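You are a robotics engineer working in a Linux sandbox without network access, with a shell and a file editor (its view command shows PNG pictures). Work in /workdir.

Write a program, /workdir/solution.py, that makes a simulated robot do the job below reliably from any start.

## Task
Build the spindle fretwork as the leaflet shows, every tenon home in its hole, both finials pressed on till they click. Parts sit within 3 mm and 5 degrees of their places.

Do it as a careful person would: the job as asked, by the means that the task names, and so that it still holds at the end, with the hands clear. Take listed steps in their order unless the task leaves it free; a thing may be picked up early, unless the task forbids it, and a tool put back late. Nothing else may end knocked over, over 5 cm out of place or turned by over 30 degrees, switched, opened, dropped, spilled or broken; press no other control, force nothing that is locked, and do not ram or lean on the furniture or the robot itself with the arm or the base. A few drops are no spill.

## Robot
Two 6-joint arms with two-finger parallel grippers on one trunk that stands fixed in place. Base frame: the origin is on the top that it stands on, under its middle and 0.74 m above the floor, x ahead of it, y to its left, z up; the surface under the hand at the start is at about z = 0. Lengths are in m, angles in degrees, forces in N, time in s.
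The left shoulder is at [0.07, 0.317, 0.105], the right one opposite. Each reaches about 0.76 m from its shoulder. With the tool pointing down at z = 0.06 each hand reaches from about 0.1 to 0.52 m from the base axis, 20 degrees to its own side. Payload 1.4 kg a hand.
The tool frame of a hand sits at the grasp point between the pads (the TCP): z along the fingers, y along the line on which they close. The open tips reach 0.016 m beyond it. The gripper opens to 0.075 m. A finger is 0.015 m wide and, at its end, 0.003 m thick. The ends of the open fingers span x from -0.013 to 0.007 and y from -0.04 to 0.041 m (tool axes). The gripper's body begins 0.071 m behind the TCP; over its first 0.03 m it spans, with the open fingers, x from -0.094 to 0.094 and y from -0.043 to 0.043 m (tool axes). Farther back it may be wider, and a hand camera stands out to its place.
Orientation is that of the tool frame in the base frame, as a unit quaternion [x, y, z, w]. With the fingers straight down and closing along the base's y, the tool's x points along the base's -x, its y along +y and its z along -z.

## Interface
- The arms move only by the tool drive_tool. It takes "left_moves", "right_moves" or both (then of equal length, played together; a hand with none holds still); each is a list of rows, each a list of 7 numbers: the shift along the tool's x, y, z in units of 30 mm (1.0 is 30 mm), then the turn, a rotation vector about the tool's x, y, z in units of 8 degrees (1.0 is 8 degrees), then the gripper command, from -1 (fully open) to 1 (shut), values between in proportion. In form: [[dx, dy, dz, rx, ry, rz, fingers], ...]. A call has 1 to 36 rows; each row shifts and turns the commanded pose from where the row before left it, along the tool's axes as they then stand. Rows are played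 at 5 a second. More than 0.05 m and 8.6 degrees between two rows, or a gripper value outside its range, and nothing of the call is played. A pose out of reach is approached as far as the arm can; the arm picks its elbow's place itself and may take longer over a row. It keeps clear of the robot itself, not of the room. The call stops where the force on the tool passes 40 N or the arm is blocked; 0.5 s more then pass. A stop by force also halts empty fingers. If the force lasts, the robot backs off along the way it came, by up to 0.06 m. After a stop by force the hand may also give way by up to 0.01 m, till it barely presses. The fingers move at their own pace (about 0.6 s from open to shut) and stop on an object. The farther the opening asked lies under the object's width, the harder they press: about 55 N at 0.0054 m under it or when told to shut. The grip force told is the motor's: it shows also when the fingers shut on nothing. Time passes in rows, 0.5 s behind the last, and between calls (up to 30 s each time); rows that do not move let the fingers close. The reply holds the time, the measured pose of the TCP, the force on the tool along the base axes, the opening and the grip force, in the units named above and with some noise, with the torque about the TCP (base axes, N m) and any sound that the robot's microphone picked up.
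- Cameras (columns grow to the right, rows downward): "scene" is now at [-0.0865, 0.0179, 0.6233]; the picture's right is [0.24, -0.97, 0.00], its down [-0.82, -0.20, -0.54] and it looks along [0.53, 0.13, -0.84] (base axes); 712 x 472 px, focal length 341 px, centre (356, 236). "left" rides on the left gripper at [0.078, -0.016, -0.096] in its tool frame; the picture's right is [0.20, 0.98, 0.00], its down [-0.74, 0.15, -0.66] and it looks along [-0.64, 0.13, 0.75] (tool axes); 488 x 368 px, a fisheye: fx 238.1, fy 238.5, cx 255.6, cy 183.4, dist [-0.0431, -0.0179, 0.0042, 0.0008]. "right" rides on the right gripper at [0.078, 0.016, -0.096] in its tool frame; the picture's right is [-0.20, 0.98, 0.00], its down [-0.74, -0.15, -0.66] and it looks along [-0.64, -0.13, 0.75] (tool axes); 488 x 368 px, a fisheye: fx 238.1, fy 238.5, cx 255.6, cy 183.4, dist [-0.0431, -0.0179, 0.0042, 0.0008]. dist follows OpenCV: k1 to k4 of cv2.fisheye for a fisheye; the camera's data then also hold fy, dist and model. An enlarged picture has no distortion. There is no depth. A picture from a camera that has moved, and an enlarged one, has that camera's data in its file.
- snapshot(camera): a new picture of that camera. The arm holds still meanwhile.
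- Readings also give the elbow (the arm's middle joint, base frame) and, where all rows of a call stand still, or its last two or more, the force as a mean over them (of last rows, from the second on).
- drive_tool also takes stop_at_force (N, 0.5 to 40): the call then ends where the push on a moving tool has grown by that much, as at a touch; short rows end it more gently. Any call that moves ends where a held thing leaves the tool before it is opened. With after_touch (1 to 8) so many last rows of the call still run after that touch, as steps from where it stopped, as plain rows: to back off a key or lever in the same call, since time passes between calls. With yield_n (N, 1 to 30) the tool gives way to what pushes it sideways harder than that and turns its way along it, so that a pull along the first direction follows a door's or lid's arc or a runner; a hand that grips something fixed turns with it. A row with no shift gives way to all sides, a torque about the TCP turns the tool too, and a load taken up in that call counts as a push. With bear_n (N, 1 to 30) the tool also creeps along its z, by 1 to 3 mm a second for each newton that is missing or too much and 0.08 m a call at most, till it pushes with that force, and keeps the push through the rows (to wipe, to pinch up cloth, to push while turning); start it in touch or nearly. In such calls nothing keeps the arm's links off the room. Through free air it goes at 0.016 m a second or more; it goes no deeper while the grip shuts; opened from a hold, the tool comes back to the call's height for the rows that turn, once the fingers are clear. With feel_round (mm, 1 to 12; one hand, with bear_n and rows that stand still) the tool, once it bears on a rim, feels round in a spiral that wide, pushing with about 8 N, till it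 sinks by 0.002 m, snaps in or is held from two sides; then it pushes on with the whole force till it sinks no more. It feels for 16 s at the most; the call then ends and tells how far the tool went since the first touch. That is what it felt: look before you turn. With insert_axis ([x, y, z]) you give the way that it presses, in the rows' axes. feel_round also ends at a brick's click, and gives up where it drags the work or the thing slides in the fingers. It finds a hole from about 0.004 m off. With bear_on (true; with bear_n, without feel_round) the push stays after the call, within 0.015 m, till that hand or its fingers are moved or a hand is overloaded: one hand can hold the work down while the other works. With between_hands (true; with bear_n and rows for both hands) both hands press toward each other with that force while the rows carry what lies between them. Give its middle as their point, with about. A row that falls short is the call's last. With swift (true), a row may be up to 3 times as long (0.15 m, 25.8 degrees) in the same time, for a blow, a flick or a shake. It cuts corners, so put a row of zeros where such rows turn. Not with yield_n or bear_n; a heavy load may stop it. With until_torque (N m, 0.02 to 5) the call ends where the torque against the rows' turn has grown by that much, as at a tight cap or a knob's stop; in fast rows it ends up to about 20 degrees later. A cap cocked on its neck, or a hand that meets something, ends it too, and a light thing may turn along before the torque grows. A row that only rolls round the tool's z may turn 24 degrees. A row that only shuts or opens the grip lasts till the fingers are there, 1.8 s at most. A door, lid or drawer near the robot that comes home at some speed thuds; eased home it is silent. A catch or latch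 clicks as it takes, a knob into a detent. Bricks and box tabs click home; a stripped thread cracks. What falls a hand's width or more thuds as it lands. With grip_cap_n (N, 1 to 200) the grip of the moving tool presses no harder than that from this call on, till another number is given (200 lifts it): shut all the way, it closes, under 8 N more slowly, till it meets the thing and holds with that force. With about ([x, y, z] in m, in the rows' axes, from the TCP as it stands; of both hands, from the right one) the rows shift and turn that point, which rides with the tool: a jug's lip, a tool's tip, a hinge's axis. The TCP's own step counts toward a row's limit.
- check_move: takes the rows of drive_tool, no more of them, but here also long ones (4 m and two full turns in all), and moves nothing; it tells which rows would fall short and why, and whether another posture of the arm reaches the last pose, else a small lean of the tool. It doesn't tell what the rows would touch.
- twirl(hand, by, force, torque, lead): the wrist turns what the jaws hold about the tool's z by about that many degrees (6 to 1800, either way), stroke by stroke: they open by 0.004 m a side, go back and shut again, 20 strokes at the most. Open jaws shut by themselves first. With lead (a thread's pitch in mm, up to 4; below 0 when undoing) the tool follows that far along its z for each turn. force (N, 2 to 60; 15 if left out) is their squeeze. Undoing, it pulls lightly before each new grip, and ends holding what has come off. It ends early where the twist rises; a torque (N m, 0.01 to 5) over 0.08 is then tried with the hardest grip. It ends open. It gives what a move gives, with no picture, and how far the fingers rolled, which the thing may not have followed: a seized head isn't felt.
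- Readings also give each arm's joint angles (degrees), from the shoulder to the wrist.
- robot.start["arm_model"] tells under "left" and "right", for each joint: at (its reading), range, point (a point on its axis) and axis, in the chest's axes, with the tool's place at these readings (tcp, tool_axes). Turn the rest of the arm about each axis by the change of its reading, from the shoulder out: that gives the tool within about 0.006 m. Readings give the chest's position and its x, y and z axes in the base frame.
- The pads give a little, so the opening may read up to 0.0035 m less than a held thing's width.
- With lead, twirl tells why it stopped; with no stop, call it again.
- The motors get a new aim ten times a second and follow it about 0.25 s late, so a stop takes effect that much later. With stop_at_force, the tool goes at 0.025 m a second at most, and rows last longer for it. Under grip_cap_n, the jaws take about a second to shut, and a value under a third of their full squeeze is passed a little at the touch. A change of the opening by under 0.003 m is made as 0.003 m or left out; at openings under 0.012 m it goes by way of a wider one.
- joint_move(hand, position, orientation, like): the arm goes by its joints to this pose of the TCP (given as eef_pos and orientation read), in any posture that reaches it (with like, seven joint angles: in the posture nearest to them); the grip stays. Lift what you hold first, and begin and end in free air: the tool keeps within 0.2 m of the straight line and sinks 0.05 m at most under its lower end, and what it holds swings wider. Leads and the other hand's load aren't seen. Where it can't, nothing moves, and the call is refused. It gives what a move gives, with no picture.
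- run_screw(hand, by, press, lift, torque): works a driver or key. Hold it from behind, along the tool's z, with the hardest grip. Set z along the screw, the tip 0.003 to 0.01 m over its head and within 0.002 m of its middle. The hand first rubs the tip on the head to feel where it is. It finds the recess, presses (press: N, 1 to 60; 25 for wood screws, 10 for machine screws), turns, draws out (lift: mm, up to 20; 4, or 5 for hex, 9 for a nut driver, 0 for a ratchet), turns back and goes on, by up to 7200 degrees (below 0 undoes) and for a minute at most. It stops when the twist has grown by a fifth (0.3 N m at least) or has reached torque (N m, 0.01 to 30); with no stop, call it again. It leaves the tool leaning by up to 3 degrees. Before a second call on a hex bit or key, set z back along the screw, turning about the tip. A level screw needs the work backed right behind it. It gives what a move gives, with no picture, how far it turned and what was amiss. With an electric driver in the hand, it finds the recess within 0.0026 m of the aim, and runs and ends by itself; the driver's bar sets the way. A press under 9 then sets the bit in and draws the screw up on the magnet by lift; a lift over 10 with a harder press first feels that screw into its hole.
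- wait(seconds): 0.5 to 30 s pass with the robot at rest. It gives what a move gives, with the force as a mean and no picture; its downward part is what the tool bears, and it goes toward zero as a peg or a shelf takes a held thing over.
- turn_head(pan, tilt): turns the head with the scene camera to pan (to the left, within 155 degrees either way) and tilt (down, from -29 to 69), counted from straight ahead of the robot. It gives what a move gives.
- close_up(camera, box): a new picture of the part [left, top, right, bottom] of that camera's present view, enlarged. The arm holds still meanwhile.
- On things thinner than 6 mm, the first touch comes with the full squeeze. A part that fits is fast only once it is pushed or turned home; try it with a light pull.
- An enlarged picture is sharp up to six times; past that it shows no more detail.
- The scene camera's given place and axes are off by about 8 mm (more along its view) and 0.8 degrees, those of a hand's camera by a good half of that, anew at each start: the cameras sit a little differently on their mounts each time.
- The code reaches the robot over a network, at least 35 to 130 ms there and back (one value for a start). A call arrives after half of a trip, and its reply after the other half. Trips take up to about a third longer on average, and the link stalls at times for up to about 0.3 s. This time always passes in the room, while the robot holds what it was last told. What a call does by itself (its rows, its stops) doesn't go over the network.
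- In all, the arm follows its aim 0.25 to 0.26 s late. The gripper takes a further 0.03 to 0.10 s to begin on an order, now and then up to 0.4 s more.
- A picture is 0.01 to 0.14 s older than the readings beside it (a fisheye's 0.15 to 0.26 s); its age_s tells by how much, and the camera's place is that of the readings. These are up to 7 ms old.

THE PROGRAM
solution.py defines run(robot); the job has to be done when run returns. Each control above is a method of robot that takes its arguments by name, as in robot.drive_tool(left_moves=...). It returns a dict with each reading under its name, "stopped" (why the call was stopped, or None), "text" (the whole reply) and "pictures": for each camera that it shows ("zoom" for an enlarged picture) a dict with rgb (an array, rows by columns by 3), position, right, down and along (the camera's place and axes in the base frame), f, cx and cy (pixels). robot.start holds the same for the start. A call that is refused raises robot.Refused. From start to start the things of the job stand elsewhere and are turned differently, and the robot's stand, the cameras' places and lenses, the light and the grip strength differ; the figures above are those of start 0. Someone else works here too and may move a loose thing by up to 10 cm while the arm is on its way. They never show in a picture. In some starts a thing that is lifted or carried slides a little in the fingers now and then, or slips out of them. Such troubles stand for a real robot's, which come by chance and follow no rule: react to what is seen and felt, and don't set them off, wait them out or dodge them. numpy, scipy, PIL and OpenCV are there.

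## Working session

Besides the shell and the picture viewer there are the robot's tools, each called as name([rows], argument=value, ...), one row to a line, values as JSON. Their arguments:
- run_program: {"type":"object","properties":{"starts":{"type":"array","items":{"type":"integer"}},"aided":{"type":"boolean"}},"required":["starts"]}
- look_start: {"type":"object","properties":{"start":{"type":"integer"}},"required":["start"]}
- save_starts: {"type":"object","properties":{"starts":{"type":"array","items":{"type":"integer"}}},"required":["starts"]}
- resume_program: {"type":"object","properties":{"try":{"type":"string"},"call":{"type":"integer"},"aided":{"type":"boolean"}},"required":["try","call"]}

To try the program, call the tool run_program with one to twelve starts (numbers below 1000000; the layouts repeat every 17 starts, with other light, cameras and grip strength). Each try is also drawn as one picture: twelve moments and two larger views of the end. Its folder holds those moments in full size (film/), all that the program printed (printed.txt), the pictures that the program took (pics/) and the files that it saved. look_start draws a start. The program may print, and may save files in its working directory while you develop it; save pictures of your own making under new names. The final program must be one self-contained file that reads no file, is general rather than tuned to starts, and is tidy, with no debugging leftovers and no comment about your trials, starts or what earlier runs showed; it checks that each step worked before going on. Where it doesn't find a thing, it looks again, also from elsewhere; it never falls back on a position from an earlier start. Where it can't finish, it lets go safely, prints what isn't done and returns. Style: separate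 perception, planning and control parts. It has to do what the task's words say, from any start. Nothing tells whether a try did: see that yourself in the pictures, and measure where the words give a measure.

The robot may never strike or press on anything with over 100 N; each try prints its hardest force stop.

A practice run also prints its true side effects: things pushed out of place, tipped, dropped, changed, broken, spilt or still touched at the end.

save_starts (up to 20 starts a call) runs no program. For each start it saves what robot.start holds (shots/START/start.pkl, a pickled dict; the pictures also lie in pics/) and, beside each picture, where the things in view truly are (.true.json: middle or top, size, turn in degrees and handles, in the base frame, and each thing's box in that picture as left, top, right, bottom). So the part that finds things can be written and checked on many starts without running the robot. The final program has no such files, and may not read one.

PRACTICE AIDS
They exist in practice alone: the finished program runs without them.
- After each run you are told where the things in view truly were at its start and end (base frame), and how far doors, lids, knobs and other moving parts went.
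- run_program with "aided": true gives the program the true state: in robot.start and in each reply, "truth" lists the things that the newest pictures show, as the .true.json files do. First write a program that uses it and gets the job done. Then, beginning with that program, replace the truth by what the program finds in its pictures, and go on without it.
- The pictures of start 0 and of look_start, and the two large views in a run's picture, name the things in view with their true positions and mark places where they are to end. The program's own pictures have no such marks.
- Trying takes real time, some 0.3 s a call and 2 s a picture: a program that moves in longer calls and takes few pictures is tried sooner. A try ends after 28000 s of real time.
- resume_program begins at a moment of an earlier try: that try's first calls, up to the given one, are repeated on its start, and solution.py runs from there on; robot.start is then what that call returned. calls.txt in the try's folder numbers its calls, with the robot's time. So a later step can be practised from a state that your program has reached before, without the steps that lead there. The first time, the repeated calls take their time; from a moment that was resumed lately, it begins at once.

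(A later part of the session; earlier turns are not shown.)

run_program(starts=[48,54,66,51,60,61], aided=true)

```text
start 48: the program ran to its end; ended at 1383 s after 737 calls; force stops 0; side effects: none; picture: runs/034_start48/film.png
truly, at the start (base frame, m): wide bottom rail middle [0.337, 0.111, 0.012], turned -89.0 degrees; dark end post middle [0.379, 0.354, 0.097], turned -94.0 degrees; low collar dowel middle [0.236, -0.15, 0.088], turned -90.0 degrees; turned spindle middle [0.51, 0.346, 0.088], turned -94.0 degrees; high collar dowel middle [0.368, -0.149, 0.088], turned -90.0 degrees; turned spindle middle [0.302, -0.15, 0.088], turned -90.0 degrees; low collar dowel middle [0.313, 0.359, 0.088], turned -94.0 degrees; dark end post middle [0.444, 0.35, 0.097], turned -94.0 degrees; drilled ball middle [0.232, 0.363, 0.013], turned -89.0 degrees; drilled ball middle [0.206, 0.061, 0.013], turned 66.0 degrees; drilled ball middle [0.24, 0.238, 0.013], turned 30.0 degrees; narrow top rail middle [0.472, 0.103, 0.009], turned -84.0 degrees; acorn finial middle [0.123, 0.151, 0.012], turned -48.0 degrees; acorn finial middle [0.482, -0.256, 0.012], turned 54.0 degrees; red twenty amp breaker middle [0.38, -0.32, 0.033], turned -90.0 degrees; red twenty amp breaker middle [0.38, -0.375, 0.033], turned -90.0 degrees
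truly, at the end (base frame, m): wide bottom rail middle [0.337, 0.111, 0.012], turned -89.0 degrees; dark end post middle [0.34, -0.038, 0.095], turned -159.0 degrees; low collar dowel middle [0.335, 0.212, 0.086], turned -39.0 degrees; turned spindle middle [0.338, 0.061, 0.086], turned -141.0 degrees; high collar dowel middle [0.335, 0.112, 0.086], turned -71.0 degrees; turned spindle middle [0.336, 0.161, 0.086], turned -59.0 degrees; low collar dowel middle [0.338, 0.012, 0.086], turned -136.0 degrees; dark end post middle [0.335, 0.262, 0.095], turned -110.0 degrees; drilled ball middle [0.338, 0.011, 0.067], turned 150.0 degrees; drilled ball middle [0.335, 0.212, 0.067], turned 93.0 degrees; drilled ball middle [0.336, 0.112, 0.109], turned -22.0 degrees; narrow top rail middle [0.472, 0.103, 0.009], turned -84.0 degrees; acorn finial middle [0.123, 0.151, 0.012], turned -48.0 degrees; acorn finial middle [0.482, -0.256, 0.012], turned 54.0 degrees; drilled offcut middle [0.412, 0.352, 0.013], turned -94.0 degrees; drilled offcut middle [0.335, -0.149, 0.013], turned -90.0 degrees
truly, parts that move: lift crank wheel turns from 0 (shut) to 2880 (open) degrees: -0 at the start, -0 to -0 on the way, -0 at the end; lift brake lever turns from 0 (shut) to 25 (open) degrees: -0 at the start, -0 to -0 on the way, -0 at the end
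Setback: forced tipping done.
Setback: the ball lies otherwise than it seemed.
balls done
calls 737 pics 157 clock 1381 cpu 230

start 54: the program ran to its end; ended at 3797 s after 1384 calls; force stops 0; side effects: none; picture: runs/034_start54/film.png
truly, at the start (base frame, m): wide bottom rail middle [0.254, 0.268, 0.012], turned -92.0 degrees; dark end post middle [0.19, 0.525, 0.097], turned -87.0 degrees; low collar dowel middle [0.215, -0.02, 0.088], turned -88.0 degrees; turned spindle middle [0.322, 0.531, 0.088], turned -87.0 degrees; high collar dowel middle [0.347, -0.016, 0.088], turned -88.0 degrees; turned spindle middle [0.281, -0.018, 0.088], turned -88.0 degrees; low collar dowel middle [0.124, 0.521, 0.088], turned -87.0 degrees; dark end post middle [0.256, 0.528, 0.097], turned -87.0 degrees; drilled ball middle [0.328, 0.182, 0.013], turned -20.0 degrees; drilled ball middle [0.33, 0.394, 0.013], turned -102.0 degrees; drilled ball middle [0.124, -0.014, 0.013], turned -95.0 degrees; narrow top rail middle [0.39, 0.24, 0.009], turned -90.0 degrees; acorn finial middle [0.153, 0.204, 0.012], turned 153.0 degrees; acorn finial middle [0.453, -0.11, 0.012], turned -42.0 degrees; yellow twenty five amp breaker middle [0.33, -0.28, 0.033], turned -90.0 degrees; brass ground bar middle [0.415, -0.23, 0.008], turned -90.0 degrees
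truly, at the end (base frame, m): wide bottom rail middle [0.254, 0.268, 0.012], turned -92.0 degrees; dark end post middle [0.259, 0.418, 0.095], turned -122.0 degrees; low collar dowel middle [0.251, 0.168, 0.086], turned -47.0 degrees; turned spindle middle [0.252, 0.218, 0.086], turned -155.0 degrees; high collar dowel middle [0.254, 0.268, 0.086], turned -52.0 degrees; turned spindle middle [0.256, 0.319, 0.086], turned -22.0 degrees; low collar dowel middle [0.258, 0.368, 0.086], turned -139.0 degrees; dark end post middle [0.249, 0.118, 0.095], turned 178.0 degrees; drilled ball middle [0.251, 0.168, 0.067], turned 1.0 degrees; drilled ball middle [0.258, 0.368, 0.067], turned -111.0 degrees; drilled ball middle [0.255, 0.268, 0.109], turned -76.0 degrees; narrow top rail middle [0.39, 0.24, 0.009], turned -90.0 degrees; acorn finial middle [0.134, -0.079, 0.012], turned -88.0 degrees; acorn finial middle [0.453, -0.11, 0.012], turned -42.0 degrees; drilled offcut middle [0.223, 0.526, 0.013], turned -87.0 degrees; fretwork leaflet middle [0.606, 0.312, 0.133], turned -86.0 degrees
truly, parts that move: lift crank wheel turns from 0 (shut) to 2880 (open) degrees: -0 at the start, -0 to -0 on the way, -0 at the end
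Setback: forced tipping done.
Setback: the ball lies otherwise than it seemed.
Setback: no ball is to be found.
Setback: no ball is to be found.
Setback: no ball is to be found.
balls done
calls 1384 pics 586 clock 3797 cpu 1478

start 66: the program ran to its end; ended at 1201 s after 620 calls; force stops 0; side effects: none; picture: runs/034_start66/film.png
truly, at the start (base frame, m): wide bottom rail middle [0.281, 0.192, 0.012], turned -91.0 degrees; dark end post middle [0.195, 0.472, 0.097], turned -91.0 degrees; low collar dowel middle [0.228, -0.066, 0.088], turned -89.0 degrees; turned spindle middle [0.327, 0.47, 0.088], turned -91.0 degrees; high collar dowel middle [0.36, -0.062, 0.088], turned -89.0 degrees; turned spindle middle [0.294, -0.064, 0.088], turned -89.0 degrees; low collar dowel middle [0.129, 0.473, 0.088], turned -91.0 degrees; dark end post middle [0.261, 0.471, 0.097], turned -91.0 degrees; drilled ball middle [0.137, 0.106, 0.013], turned 92.0 degrees; drilled ball middle [0.361, 0.27, 0.013], turned 145.0 degrees; drilled ball middle [0.136, 0.159, 0.013], turned -11.0 degrees; narrow top rail middle [0.455, 0.195, 0.009], turned 95.0 degrees; acorn finial middle [0.414, 0.464, 0.012], turned 149.0 degrees; acorn finial middle [0.141, 0.254, 0.012], turned 134.0 degrees; brass ground bar middle [0.415, -0.28, 0.008], turned -90.0 degrees; red twenty amp breaker middle [0.33, -0.275, 0.033], turned -90.0 degrees
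truly, at the end (base frame, m): wide bottom rail middle [0.28, 0.192, 0.012], turned -91.0 degrees; dark end post middle [0.282, 0.342, 0.095], turned -131.0 degrees; low collar dowel middle [0.279, 0.093, 0.086], turned -71.0 degrees; turned spindle middle [0.279, 0.143, 0.086], turned -166.0 degrees; high collar dowel middle [0.28, 0.193, 0.086], turned -72.0 degrees; turned spindle middle [0.281, 0.242, 0.086], turned -53.0 degrees; low collar dowel middle [0.281, 0.291, 0.086], turned -170.0 degrees; dark end post middle [0.278, 0.042, 0.095], turned 180.0 degrees; drilled ball middle [0.279, 0.093, 0.067], turned -62.0 degrees; drilled ball middle [0.28, 0.193, 0.109], turned 25.0 degrees; drilled ball middle [0.28, 0.291, 0.067], turned -160.0 degrees; narrow top rail middle [0.455, 0.195, 0.009], turned 95.0 degrees; acorn finial middle [0.414, 0.464, 0.012], turned 149.0 degrees; acorn finial middle [0.141, 0.254, 0.012], turned 134.0 degrees; drilled offcut middle [0.228, 0.472, 0.013], turned -91.0 degrees; fretwork leaflet middle [0.623, 0.152, 0.133], turned -94.0 degrees
truly, parts that move: lift crank wheel turns from 0 (shut) to 2880 (open) degrees: -0 at the start, -0 to -0 on the way, -0 at the end
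Setback: forced tipping done.
Setback: the ball lies otherwise than it seemed.
balls done
calls 620 pics 156 clock 1201 cpu 243

start 51: the program ran to its end; ended at 1682 s after 780 calls; force stops 0; side effects: none; picture: runs/034_start51/film.png
truly, at the start (base frame, m): wide bottom rail middle [0.311, 0.213, 0.012], turned -89.0 degrees; dark end post middle [0.305, 0.436, 0.097], turned -91.0 degrees; low collar dowel middle [0.186, -0.058, 0.088], turned -87.0 degrees; turned spindle middle [0.437, 0.434, 0.088], turned -91.0 degrees; high collar dowel middle [0.318, -0.051, 0.088], turned -87.0 degrees; turned spindle middle [0.252, -0.055, 0.088], turned -87.0 degrees; low collar dowel middle [0.24, 0.437, 0.088], turned -91.0 degrees; dark end post middle [0.371, 0.435, 0.097], turned -91.0 degrees; drilled ball middle [0.473, 0.51, 0.013], turned 109.0 degrees; drilled ball middle [0.324, -0.166, 0.013], turned 67.0 degrees; drilled ball middle [0.162, 0.085, 0.013], turned 66.0 degrees; narrow top rail middle [0.465, 0.184, 0.009], turned -84.0 degrees; acorn finial middle [0.207, 0.026, 0.012], turned 179.0 degrees; acorn finial middle [0.397, 0.111, 0.012], turned 74.0 degrees; red twenty amp breaker middle [0.38, -0.275, 0.033], turned -90.0 degrees; yellow twenty five amp breaker middle [0.38, -0.33, 0.033], turned -90.0 degrees
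truly, at the end (base frame, m): wide bottom rail middle [0.311, 0.213, 0.012], turned -89.0 degrees; dark end post middle [0.309, 0.363, 0.095], turned -99.0 degrees; low collar dowel middle [0.309, 0.313, 0.086], turned -18.0 degrees; turned spindle middle [0.31, 0.263, 0.086], turned -114.0 degrees; high collar dowel middle [0.311, 0.212, 0.086], turned -71.0 degrees; turned spindle middle [0.311, 0.162, 0.086], turned -61.0 degrees; low collar dowel middle [0.312, 0.113, 0.086], turned -159.0 degrees; dark end post middle [0.313, 0.062, 0.095], turned -159.0 degrees; drilled ball middle [0.309, 0.313, 0.067], turned 102.0 degrees; drilled ball middle [0.313, 0.113, 0.067], turned -166.0 degrees; drilled ball middle [0.311, 0.212, 0.109], turned -110.0 degrees; narrow top rail middle [0.465, 0.184, 0.009], turned -84.0 degrees; acorn finial middle [0.207, 0.026, 0.012], turned 179.0 degrees; acorn finial middle [0.397, 0.111, 0.012], turned 74.0 degrees; drilled offcut middle [0.339, 0.435, 0.013], turned -91.0 degrees; fretwork leaflet middle [0.635, 0.182, 0.133], turned -94.0 degrees
truly, parts that move: lift crank wheel turns from 0 (shut) to 2880 (open) degrees: -0 at the start, -0 to -0 on the way, -0 at the end
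Setback: forced tipping done.
Setback: the ball lies otherwise than it seemed.
Setback: the left arm was stopped: stopped in row 36 (left hand): the held thing left the tool; the commanded pose is now the measured one.
Setback: the ball lies otherwise than it seemed.
balls done
calls 780 pics 220 clock 1682 cpu 490

start 60: the program ran to its end; ended at 1617 s after 759 calls; force stops 0; side effects: none; picture: runs/034_start60/film.png
truly, at the start (base frame, m): wide bottom rail middle [0.334, 0.309, 0.012], turned -83.0 degrees; dark end post middle [0.322, 0.548, 0.097], turned -94.0 degrees; low collar dowel middle [0.258, 0.04, 0.088], turned -90.0 degrees; turned spindle middle [0.454, 0.539, 0.088], turned -94.0 degrees; high collar dowel middle [0.39, 0.04, 0.088], turned -90.0 degrees; turned spindle middle [0.324, 0.04, 0.088], turned -90.0 degrees; low collar dowel middle [0.257, 0.553, 0.088], turned -94.0 degrees; dark end post middle [0.388, 0.544, 0.097], turned -94.0 degrees; drilled ball middle [0.107, 0.478, 0.013], turned 76.0 degrees; drilled ball middle [0.222, 0.121, 0.013], turned -8.0 degrees; drilled ball middle [0.178, -0.053, 0.013], turned -54.0 degrees; narrow top rail middle [0.46, 0.27, 0.009], turned -88.0 degrees; acorn finial middle [0.211, 0.195, 0.012], turned 33.0 degrees; acorn finial middle [0.452, -0.04, 0.012], turned 93.0 degrees; yellow twenty five amp breaker middle [0.38, -0.23, 0.033], turned -90.0 degrees; red twenty amp breaker middle [0.38, -0.175, 0.033], turned -90.0 degrees
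truly, at the end (base frame, m): wide bottom rail middle [0.334, 0.309, 0.012], turned -83.0 degrees; dark end post middle [0.352, 0.16, 0.095], turned -162.0 degrees; low collar dowel middle [0.322, 0.409, 0.086], turned -29.0 degrees; turned spindle middle [0.327, 0.358, 0.086], turned -114.0 degrees; high collar dowel middle [0.334, 0.309, 0.086], turned -54.0 degrees; turned spindle middle [0.339, 0.26, 0.086], turned -58.0 degrees; low collar dowel middle [0.345, 0.21, 0.086], turned -153.0 degrees; dark end post middle [0.316, 0.458, 0.095], turned -104.0 degrees; drilled ball middle [0.322, 0.409, 0.067], turned -40.0 degrees; drilled ball middle [0.346, 0.21, 0.067], turned 4.0 degrees; drilled ball middle [0.334, 0.309, 0.109], turned 6.0 degrees; narrow top rail middle [0.46, 0.27, 0.009], turned -88.0 degrees; acorn finial middle [0.211, 0.195, 0.012], turned 33.0 degrees; acorn finial middle [0.452, -0.04, 0.012], turned 93.0 degrees; drilled offcut middle [0.355, 0.546, 0.013], turned -94.0 degrees; fretwork leaflet middle [0.624, 0.373, 0.133], turned -89.0 degrees
truly, parts that move: lift crank wheel turns from 0 (shut) to 2880 (open) degrees: -0 at the start, -0 to -0 on the way, -0 at the end
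Setback: forced tipping done.
Setback: the ball lies otherwise than it seemed.
Setback: the left arm was stopped: stopped in row 3 (left hand): the held thing left the tool; the commanded pose is now the measured one.
balls done
calls 759 pics 230 clock 1617 cpu 458

start 61: the program ran to its end; ended at 1576 s after 760 calls; force stops 0; side effects: none; picture: runs/034_start61/film.png
truly, at the start (base frame, m): wide bottom rail middle [0.346, 0.067, 0.012], turned -95.0 degrees; dark end post middle [0.368, 0.355, 0.097], turned -101.0 degrees; low collar dowel middle [0.289, -0.173, 0.088], turned -95.0 degrees; turned spindle middle [0.497, 0.329, 0.088], turned -101.0 degrees; high collar dowel middle [0.42, -0.185, 0.088], turned -95.0 degrees; turned spindle middle [0.354, -0.179, 0.088], turned -95.0 degrees; low collar dowel middle [0.303, 0.368, 0.088], turned -101.0 degrees; dark end post middle [0.432, 0.342, 0.097], turned -101.0 degrees; drilled ball middle [0.087, 0.134, 0.013], turned -78.0 degrees; drilled ball middle [0.262, 0.175, 0.013], turned 162.0 degrees; drilled ball middle [0.192, 0.108, 0.013], turned -50.0 degrees; narrow top rail middle [0.481, 0.081, 0.009], turned -97.0 degrees; acorn finial middle [0.219, 0.025, 0.012], turned 124.0 degrees; acorn finial middle [0.225, 0.295, 0.012], turned 134.0 degrees; red twenty amp breaker middle [0.38, -0.32, 0.033], turned -90.0 degrees; red twenty amp breaker middle [0.38, -0.375, 0.033], turned -90.0 degrees
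truly, at the end (base frame, m): wide bottom rail middle [0.346, 0.067, 0.012], turned -95.0 degrees; dark end post middle [0.333, -0.083, 0.095], turned -164.0 degrees; low collar dowel middle [0.336, -0.033, 0.086], turned -84.0 degrees; turned spindle middle [0.342, 0.017, 0.086], turned -147.0 degrees; high collar dowel middle [0.346, 0.067, 0.086], turned -53.0 degrees; turned spindle middle [0.35, 0.117, 0.086], turned -65.0 degrees; low collar dowel middle [0.354, 0.166, 0.086], turned -150.0 degrees; dark end post middle [0.359, 0.216, 0.095], turned -125.0 degrees; drilled ball middle [0.355, 0.166, 0.067], turned -106.0 degrees; drilled ball middle [0.346, 0.067, 0.109], turned 126.0 degrees; drilled ball middle [0.336, -0.033, 0.067], turned 141.0 degrees; narrow top rail middle [0.481, 0.081, 0.009], turned -97.0 degrees; acorn finial middle [0.219, 0.025, 0.012], turned 124.0 degrees; acorn finial middle [0.225, 0.295, 0.012], turned 134.0 degrees; drilled offcut middle [0.4, 0.348, 0.013], turned -101.0 degrees; fretwork leaflet middle [0.668, 0.09, 0.133], turned -90.0 degrees
truly, parts that move: lift crank wheel turns from 0 (shut) to 2880 (open) degrees: -0 at the start, -0 to -0 on the way, -0 at the end; lift brake lever turns from 0 (shut) to 25 (open) degrees: -0 at the start, -0 to -0 on the way, -0 at the end
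Setback: forced tipping done.
Setback: the ball lies otherwise than it seemed.
Setback: the ball lies otherwise than it seemed.
Setback: the ball lies otherwise than it seemed.
balls done
calls 760 pics 191 clock 1576 cpu 362
```

```bash
cd /workdir && rm -rf src_v8 && cp -r src src_v8 && for d in 54 51 60 61; do echo "--- $d"; awk '/TROUBLE.*forced/{on=1} /FORCE TIP 2/{on=1} on' runs/034_start$d/log.txt | grep -E "TROUBLE|pick .* ball|put .* ball|MISSING" | sed 's/RESULT.*\(MISSING[^]]*\]\).*/RESULT \1/' | cut -c1-105 | head -26; done
```

```text
--- 54
#314 pick left ball tilt45 w29 merit -7.7 at [327.9 380.8  13. ]
#324 put left ball tilt45 w29 merit -2.3 at [327.7 381.5  24.8] -> [327.8 380.9  13. ]
#446 RESULT MISSING drilled ball [0.33, 0.392, 0.013]
#446 pick left ball tilt20 w29 merit -2.4 at [327.  168.3  13. ]
#449 TROUBLE in pick the ball lies otherwise than it seemed
#641 RESULT MISSING drilled ball [0.33, 0.392, 0.013]
#641 pick left ball tilt36 w29 merit -7.3 at [326.3 166.6  14.9]
#650 put left ball tilt36 w29 merit -2.0 at [327.6 166.5  30.6] -> [130.   90.   14.6]
#662 pick left ball tilt20 w29 merit -3.3 at [130.  90.  13.]
#670 put left ball tilt20 w29 merit -1.4 at [132.1  95.   24.6] -> [245.2 156.5  67.2]
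#749 pick right ball tilt65 w29 merit -8.3 at [130.2 -26.2  15. ]
#760 put right ball tilt65 w29 merit -1.9 at [131.  -25.3  29.6] -> [130.  60.  15.]
#774 pick left ball tilt55 w29 merit -4.7 at [130.  60.  15.]
#784 put left ball tilt55 w29 merit -1.5 at [128.3  60.6  28.7] -> [130.   90.   14.6]
#797 pick left ball tilt20 w29 merit -1.9 at [130.  90.  13.]
#805 put left ball tilt20 w29 merit -1.0 at [133.   92.   24.4] -> [249.7 256.  109.2]
#876 TROUBLE in advance no ball is to be found
#971 RESULT MISSING drilled ball [0.33, 0.392, 0.013]
#971 TROUBLE in advance no ball is to be found
#1138 RESULT MISSING drilled ball [0.33, 0.392, 0.013]
#1138 TROUBLE in advance no ball is to be found
#1299 pick left ball tilt20 w29 merit -3.5 at [325.5 381.6  12.9]
#1309 put left ball tilt20 w29 merit -1.8 at [325.6 380.9  24.4] -> [252.6 356.6  67.2]
--- 51
#409 pick left ball tilt-20 w29 merit -10.3 at [481.5 502.2  12.9]
#418 put left ball tilt-20 w29 merit -2.9 at [481.8 501.4  21.6] -> [481.5 502.2  15. ]
#451 pick left ball tilt30 w29 merit -2.6 at [ 326.1 -174.4   12.9]
#454 TROUBLE in pick the ball lies otherwise than it seemed
#486 pick left ball tilt85 w29 merit -9.5 at [ 329.8 -175.2   15. ]
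#495 put left ball tilt85 w29 merit -1.6 at [ 329.8 -176.3   26.1] -> [220. 240.  15.]
#507 pick left ball tilt36 w29 merit -3.9 at [220. 240.  15.]
#515 put left ball tilt36 w29 merit -1.5 at [217.3 239.9  24.7] -> [190.  180.   14.6]
#525 pick left ball tilt20 w29 merit -2.5 at [190. 180.  13.]
#533 put left ball tilt20 w29 merit -1.3 at [189.8 174.4  24.8] -> [327.5 103.9  67.1]
#557 pick left ball tilt-53 w29 merit -5.2 at [185.   82.8  14.9]
#567 put left ball tilt-53 w29 merit -2.3 at [185.7  82.4  27.5] -> [190.  150.   14.6]
#579 pick left ball tilt20 w29 merit -2.0 at [190. 150.  13.]
#588 put left ball tilt20 w29 merit -0.9 at [190.1 151.6  24.7] -> [325.9 203.2 109.1]
#666 pick left ball tilt90 w29 merit -7.7 at [487.7 489.4  14.9]
#675 put left ball tilt90 w29 merit -1.2 at [488.5 489.4  27. ] -> [220. 210.  15.]
#676 TROUBLE in travel_to the left arm was stopped: stopped in row 36 (left hand): the held thing left th
#692 pick left ball tilt-10 w29 merit -3.4 at [251.1 221.   14.9]
#695 TROUBLE in pick the ball lies otherwise than it seemed
#713 pick right ball tilt-53 w29 merit -8.8 at [251.1 221.4  14.9]
#723 put right ball tilt-53 w29 merit -1.9 at [251.3 222.8  29.6] -> [100.  120.   14.6]
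#741 pick left ball tilt20 w29 merit -3.2 at [100. 120.  13.]
#752 put left ball tilt20 w29 merit -1.9 at [107.2 122.   26.4] -> [323.7 303.7  67.4]
--- 60
#332 pick left ball tilt45 w29 merit -8.8 at [106.6 469.7  13. ]
#341 put left ball tilt45 w29 merit -4.6 at [105.8 470.1  25.8] -> [106.6 469.7  15. ]
#376 pick left ball tilt20 w29 merit -2.1 at [220.4 110.1  13. ]
#379 TROUBLE in pick the ball lies otherwise than it seemed
#466 pick right ball tilt-37 w29 merit -3.8 at [217.4 111.   15. ]
#477 put right ball tilt-37 w29 merit -2.7 at [216.7 111.1  28.4] -> [130.  120.   14.6]
#494 pick left ball tilt20 w29 merit -3.5 at [130. 120.  13.]
#504 put left ball tilt20 w29 merit -1.7 at [133.6 122.1  24.7] -> [340.1 203.2  67.2]
#529 pick right ball tilt-45 w29 merit -4.4 at [173.8 -68.7  14.8]
#538 put right ball tilt-45 w29 merit -1.2 at [174.5 -68.1  29.8] -> [130.  -90.   14.6]
#552 pick left ball tilt20 w29 merit -1.9 at [130. -90.  13.]
#562 put left ball tilt20 w29 merit -0.9 at [128.9 -83.5  24.7] -> [328.8 302.5 109.2]
#638 TROUBLE in press the left arm was stopped: stopped in row 3 (left hand): the held thing left the too
#650 pick left ball tilt55 w29 merit -6.2 at [105.4 470.5  14.9]
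#659 put left ball tilt55 w29 merit -1.4 at [104.6 470.4  31.1] -> [130.   90.   14.6]
#672 pick left ball tilt20 w29 merit -2.3 at [130.  90.  13.]
#680 put left ball tilt20 w29 merit -1.2 at [130.1  95.   25. ] -> [316.4 402.1  67.4]
--- 61
#355 pick right ball tilt-20 w29 merit -5.3 at [262.3 172.4  13. ]
#364 put right ball tilt-20 w29 merit -1.7 at [261.6 172.4  21.7] -> [262.3 172.4  15. ]
#394 pick right ball tilt20 w29 merit -1.9 at [189.1 102.1  12.9]
#397 TROUBLE in pick the ball lies otherwise than it seemed
#432 pick left ball tilt55 w29 merit -4.6 at [187.8  99.8  15. ]
#442 put left ball tilt55 w29 merit -1.1 at [187.6  99.4  28.7] -> [190.  -60.   14.6]
#455 pick left ball tilt25 w29 merit -2.0 at [190. -60.  13.]
#463 put left ball tilt25 w29 merit -0.9 at [188.8 -58.7  23.8] -> [341.1 -34.8  67. ]
#490 pick left ball tilt-53 w29 merit -3.8 at [258.2 176.7  14.9]
#494 TROUBLE in pick the ball lies otherwise than it seemed
#512 pick right ball tilt-20 w29 merit -3.3 at [259.2 176.2  15.2]
#515 TROUBLE in pick the ball lies otherwise than it seemed
#537 pick left ball tilt-45 w29 merit -4.2 at [259.  177.   14.9]
#548 put left ball tilt-45 w29 merit -2.8 at [258.9 177.7  29.5] -> [220.  150.   14.6]
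#565 pick left ball tilt20 w29 merit -1.9 at [220. 150.  13.]
#573 put left ball tilt20 w29 merit -0.9 at [220.7 152.5  24.4] -> [349.9  66.4 109. ]
#650 pick left ball tilt-53 w29 merit -7.9 at [100.2 125.6  15. ]
#659 put left ball tilt-53 w29 merit -1.9 at [100.5 124.8  28.9] -> [190.  180.   14.6]
#672 pick left ball tilt20 w29 merit -2.1 at [190. 180.  13.]
#680 put left ball tilt20 w29 merit -1.0 at [187.5 177.1  25. ] -> [358.1 164.9  67. ]
```

```bash
cd /workdir; ls; wc -l src/*.py; diff -rq src src_v8; cat exp/mk.sh
```

```text
__pycache__
exp
pics
runs
shots
solution.py
src
src_v1
src_v2
src_v3
src_v4
src_v5
src_v6
src_v7
src_v8
start0
   342 src/a_geometry.py
   130 src/b_arm.py
   207 src/c1_align.py
   296 src/c2_belief.py
   175 src/c3_eyes.py
   229 src/c4_find.py
   488 src/d_plan.py
   173 src/e_control.py
   200 src/f1_survey.py
   236 src/f2_handling.py
   210 src/g_job.py
  2686 total
#!/bin/sh
# mk.sh eN : src + dev wrapper + experiment -> solution.py
cd /workdir; cat src/[a-z]*.py exp/dev.py > solution.py; for f in "$@"; do cat exp/$f.py >> solution.py; done; python3 -m py_compile solution.py
```

```bash
cd /workdir; cat src/c4_find.py
```

```text
# ======================================================================================
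# Perception: finding things that are not known yet
# ======================================================================================

def bar_spots(wood, shape, count=3):
    """The likeliest poses of a bar in a map of the work area that holds 1 for wood, -1 for none and 0 for unseen."""
    wood = cv2.resize(wood.astype(np.float32), None, fx=0.5, fy=0.5, interpolation=cv2.INTER_AREA)
    reach = int((shape.reach + 30 * MM) / (2 * CELL))
    grid = np.stack(np.mgrid[-reach:reach + 1, -reach:reach + 1], -1) * 2 * CELL
    yaws, scores = np.arange(0, 180, 3) * DEG, []
    for yaw in yaws:
        beyond = np.abs(grid @ rot_z(yaw)[:2, :2]) - shape.half[:2]
        ring = np.abs(beyond.max(-1) - 18 * MM) < 7 * MM
        zones = ((beyond.max(-1) < 0, 0.5), (ring & (beyond[..., 0] < 0), -0.35), (ring & (beyond[..., 1] < 0), -0.15))
        kernel = sum(weight * zone / zone.sum() for zone, weight in zones)
        scores.append(cv2.filter2D(wood, -1, kernel, borderType=cv2.BORDER_CONSTANT))
    best, spots = np.max(scores, axis=0), []
    while len(spots) < count and best.max() > 0.3:
        row, col = np.unravel_index(best.argmax(), best.shape)
        yaw = yaws[np.argmax([score[row, col] for score in scores])]
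        spots.append(pose(rot_z(yaw), WORK_AREA[0, 0] + CELL * np.array([2 * row + 0.5, 2 * col + 0.5, 0])))
        cv2.circle(best, (int(col), int(row)), 6, 0, -1)
    return spots


def behind(camera, points, level):
    """Where the camera's lines of sight through some points meet a level."""
    eye = camera.pose()[:3, 3]
    return eye + (points - eye) * (eye[2] - level) / (eye[2] - points[..., 2:])


def is_timber(colours):
    red, green, blue = np.moveaxis(colours, -1, 0)
    return (is_wood(woodness(colours)) > 0.5) & (red - green > 0.3 * (red - blue)) & (green > 0.42 * red)


def patches_in(marked, level):
    """The patches of marked cells of the work area that have the size of a part: (spot at that level, length, bearing)."""
    square, found = np.ones((3, 3)), []
    marked = cv2.morphologyEx(cv2.morphologyEx(marked.astype(np.uint8), cv2.MORPH_CLOSE, square), cv2.MORPH_OPEN, square)
    count, labels = cv2.connectedComponents(marked)
    for label in range(1, count):
        cells = WORK_AREA[labels == label] + level * UP
        if 150 * MM ** 2 < len(cells) * CELL ** 2 < 7000 * MM ** 2:
            axis = np.linalg.eigh(np.cov(cells.T))[1][:, 2]
            along = (cells - cells.mean(0)) @ axis
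            length, spot = np.ptp(along), cells.mean(0) + axis * (along.min() + along.max()) / 2
            ends = (-1, 1) if 55 * MM < length <= 85 * MM else (0,)
            found += [(spot + end * axis * (length / 2 - 18 * MM), length, np.arctan2(axis[1], axis[0]))
                      for end in ends if length < 220 * MM]
    return found


def resting(kind, spot, lean, yaw, shift, turn):
    """A guess at a part that lies on a spot of the table or of a bar, with its axis leaning: (kind, place, covariance)."""
    shape, R = SHAPES[kind], rot_z(yaw) @ rot_y(lean)
    depth = (shape.profile[:, 0] * np.sin(lean) - shape.profile[:, 1] * np.cos(lean)).max()
    T = pose(R, spot - R @ shape.middle * [1, 1, 0] + depth * UP)
    tipping = 14 if kind == "ball" and lean else 2.5 if kind in RODS else 0.5
    tipped = respread(spread(2 if kind in RODS else 0.2, (tipping, tipping, 0)), pose(p=-shape.middle))
    return kind, T, on_table(shape, T, shift, turn) + tipped


def tipped_balls(spot, shift):
    return [resting("ball", spot, lean * DEG, yaw * DEG, shift, 0)
            for lean, step, end in ((30, 60, 360), (60, 30, 360), (90, 30, 180)) for yaw in range(0, end, step)]


def guesses_at(spot, length, bearing):
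    """What a patch of wood of that length may be, in rounds from the usual to the rare."""
    if length > 85 * MM:
        return [[resting(kind, spot, 90 * DEG, bearing + flip, 10, 4) for kind in RODS for flip in (0, np.pi)]]
    finials = [resting("finial", spot, 90 * DEG, yaw * DEG, 6, 12) for yaw in range(0, 360, 30)]
    return [[resting("ball", spot, 0, 0, 6, 0)] + finials, [resting("finial", spot, 0, 0, 6, 0)] + tipped_balls(spot, 6)]


def bore_lack(view, T, screens):
    """From 0 to 1: how far a ball at pose T fails to show its bore, darker or greyer than its wood; 0.4 if that is out of sight."""
    eye, spokes = inverse(T)[:3, 3], np.array([heading(angle) for angle in np.arange(16) * np.pi / 8])
    mouth = 12 * MM * UP * np.sign(eye[2])
    inner, outer = mouth + 3.6 * MM * spokes, mouth + 8.5 * MM * spokes
    rings = carry(T, [inner, outer])
    shown = view.holds(view.project(rings)).all(0) & ((unit(outer) * unit(eye - outer)).sum(1) > 0.15)
    for (screen, place), ring in itertools.product(screens, rings):
        shown &= ~screen.hides(inverse(place)[:3, 3], carry(inverse(place), ring), 1.2 * MM)
    if shown.sum() < 7 or angle_between(eye, mouth) > 68 * DEG:
        return 0.4
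    inside, around = view.read(view.traits, view.project(rings))[:, shown]
    return np.clip((0.48 - np.percentile(((around - inside) * [1, 3]).max(1), 35)) / 0.28, 0, 1)


def worth(view, kind, fit, screens):
    """The merit of a loose part's fit; the outline of a ball tells too little of which way it lies."""
    return fit.merit - (0.25 * bore_lack(view, fit.T, screens) if kind == "ball" else 0)


class Finder:
    """Makes out the parts of the kit among whatever else is on the table."""

    def __init__(self, eyes):
        self.eyes, self.world, self.leads = eyes, eyes.world, []

    def wood_map(self, view, camera, height):
        """For each cell of the work area at that height: 1 for wood not yet accounted for, -1 for none, 0 for unseen."""
        points = WORK_AREA + height * UP
        colours, shown = self.eyes.sample(view, camera, points)
        shown = unscreened(camera, points, shown, self.world.arm_screens(camera))
        return 2.0 * unscreened(camera, behind(camera, points, 0), shown & is_timber(colours), self.world.screens(camera)) - shown

    def dark_map(self, view, camera, bar, height):
        """Which cells at that height over a bar show wood that is darker and, unlike a shadow, less yellow than its own."""
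        points = WORK_AREA + (bar.shape.size[2] + height) * UP
        colours, shown = self.eyes.sample(view, camera, points)
        ground = behind(camera, points, bar.shape.size[2])
        shown &= (np.abs(carry(inverse(bar.pose()), ground)) < bar.shape.half - MM)[..., :2].all(-1)
        shown = unscreened(camera, ground, shown & is_timber(colours), self.world.screens(camera, bar))
        green, yellow = colours[..., 1], (colours[..., 1] + 3) / (colours[..., 2] + 3)
        return shown & (green < 0.8 * np.median(green[shown])) & (yellow < 0.9 * np.median(yellow[shown])) if shown.any() else shown

    def chart_clutter(self, view, camera):
        """Marks what an overview shows around the kit that is much darker or more colourful than the table."""
        colours, shown = self.eyes.sample(view, camera, WORK_AREA)
        shown = unscreened(camera, WORK_AREA, shown, self.world.screens(camera))
        light = colours.mean(-1)
        odd = (light < 0.4 * np.median(light[shown])) | (np.ptp(colours, axis=-1) > 0.35 * light + 8)
        odd = cv2.morphologyEx(np.uint8(odd & shown), cv2.MORPH_OPEN, np.ones((4, 4))) > 0
        sides, feet = ConvexHull(self.world.ground).equations, [arm_foot(side) * [1, 1, 0] for side in SIDES]
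        around = (WORK_AREA[..., :2] @ sides[:, :2].T + sides[:, 2]).max(-1) > 12 * MM
        around &= np.min([FOOT.distance(WORK_AREA - foot) for foot in feet], axis=0) > 35 * MM
        around &= np.linalg.norm(WORK_AREA, axis=-1) > 0.1
        self.world.clutter = Clutter(np.where(shown, odd, self.world.clutter.marked) & around)

    def adopt(self, camera, guess, fit):
        kind, place, cov = guess
        thing = self.world.add(kind, TABLE, place, cov)
        self.eyes.accept(camera, thing, fit)
        self.world.ground += list(thing.outline()[:, :2])
        return thing

    def find_bar(self, view, camera, kind):
        """Seeks a rail or a rack in an overview and makes sure of it in a closer picture."""
        shape, choices = SHAPES[kind], []
        for T in bar_spots(self.wood_map(view, camera, shape.half[2]), shape):
            guess = (kind, T, on_table(shape, T, 11, 4) + spread(0.05, 0.02))
            choices.append((self.fit_bar(view, camera, guess).merit, guess))
        for _, guess in sorted(choices, key=lambda choice: -choice[0])[:2]:
            closer = self.eyes.shoot(camera, carry(guess[1], shape.corners), 25 * MM)
            fit = closer and self.fit_bar(closer, camera, guess)
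            if fit and fit.good and fit.quality > 0.72 and fit.open_share > 0.15:
                return self.adopt(camera, guess, fit)
        return None

    def fit_bar(self, view, camera, guess):
        kind, T, _ = guess
        screens = self.world.screens(camera)
        if kind == "rack":
            screens += [(SHAPES["post"], inverse(camera.pose()) @ T @ pose(p=hole)) for hole in SHAPES[kind].holes]
        return self.eyes.try_out(view, camera, TABLE, [guess], screens)[0]

    def patches(self, view, camera):
        """Patches of wood in an overview that have the size of a part: (spot on the table or on a bar, length, bearing)."""
        found = patches_in(self.wood_map(view, camera, 12 * MM) > 0, 0)
        for bar in self.world.all_on(TABLE):
            if isinstance(bar.shape, Bar):
                found += patches_in(self.dark_map(view, camera, bar, 12 * MM), bar.shape.size[2])
        return found

    def make_out(self, view, camera, rounds, screens):
        """The best of the guesses at a loose part: (worth, fit, guess), or None. Rarer rounds are tried only if need be."""
        choices = []
        for rarity, guesses in enumerate(rounds):
            fits = self.eyes.try_out(view, camera, TABLE, guesses, screens)
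            choices += [(worth(view, guess[0], fit, screens) - 0.05 * rarity, fit, guess) for fit, guess in zip(fits, guesses)
                        if fit.good and fit.open_share > 0.5]
            if any(choice[0] > 0.8 for choice in choices):
                break
        return max(choices, key=lambda choice: choice[0], default=None)

    def turn_ball(self, view, camera, ball):
        """Makes out anew which way a loose ball lies if it does not show its bore; tells if it lies otherwise than believed."""
        screens, present = self.world.screens(camera, ball), self.eyes.fit(view, camera, ball)
        if bore_lack(view, present.T, screens) < 0.7:
            return False
        spot = ball.middle() - (14 * MM if ball.middle()[2] > 26 * MM else ball.middle()[2]) * UP
        best = self.make_out(view, camera, [[resting("ball", spot, 0, 0, 2, 0)] + tipped_balls(spot, 2)], screens)
        if best is None or best[0] < worth(view, "ball", present, screens) + 0.08 or abs(best[1].T[:3, 2] @ present.T[:3, 2]) > 0.96:
            return False
        self.world.forget(ball)
        self.adopt(camera, best[2], best[1])
        return True

    def find_loose(self, view, camera, kinds):
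        """Takes a closer picture of each patch of wood in an overview and adopts those that are parts of these kinds.

        The farther a patch, the better it has to fit; one that is in doubt is kept as a lead."""
        for spot, length, bearing in self.patches(view, camera):
            rounds = guesses_at(spot, length, bearing)
            if not any(guess[0] in kinds for guess in rounds[0]):
                continue
            closer = self.eyes.shoot(camera, [spot + 12 * MM * UP], max(length / 2, 25 * MM) + 25 * MM)
            best = closer and self.make_out(closer, camera, rounds, self.world.screens(camera))
            if best:
                _, fit, guess = best
                merit = fit.merit + (0.1 if spot[2] > 0 else 0)  # wood stands out less on wood
                if merit > 0.72 + 0.009 * max(55 - fit.edges, 0):
                    self.adopt(camera, guess, fit)
                elif merit > 0.65:
                    self.leads.append(spot)

    def rod_scores(self, view, camera, rod):
        """How well each kind of rod fits where this one stands, in a list that is empty if too little is in sight."""
        guesses = [(kind, rod.place.value, spread(0.4, 0.5)) for kind in RODS]
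        fits = self.eyes.try_out(view, camera, rod.parent, guesses, self.world.screens(camera, rod))
        return [[fit.merit for fit in fits]] if all(fit.in_sight and fit.open_share > 0.45 for fit in fits) else []


def rod_kind(scores):
    """The kind of rod that the scores of some views speak for; None for an empty hole."""
    mean = np.mean(scores, axis=0) if scores else np.zeros(len(RODS))
    return RODS[mean.argmax()] if mean.max() > 0.5 else None


def is_clear(scores):
    if not scores:
        return False
    second, best = np.sort(np.mean(scores, axis=0))[-2:]
    return best < 0.35 or best > 0.65 and best - second > 0.08 or len(scores) >= 3
```

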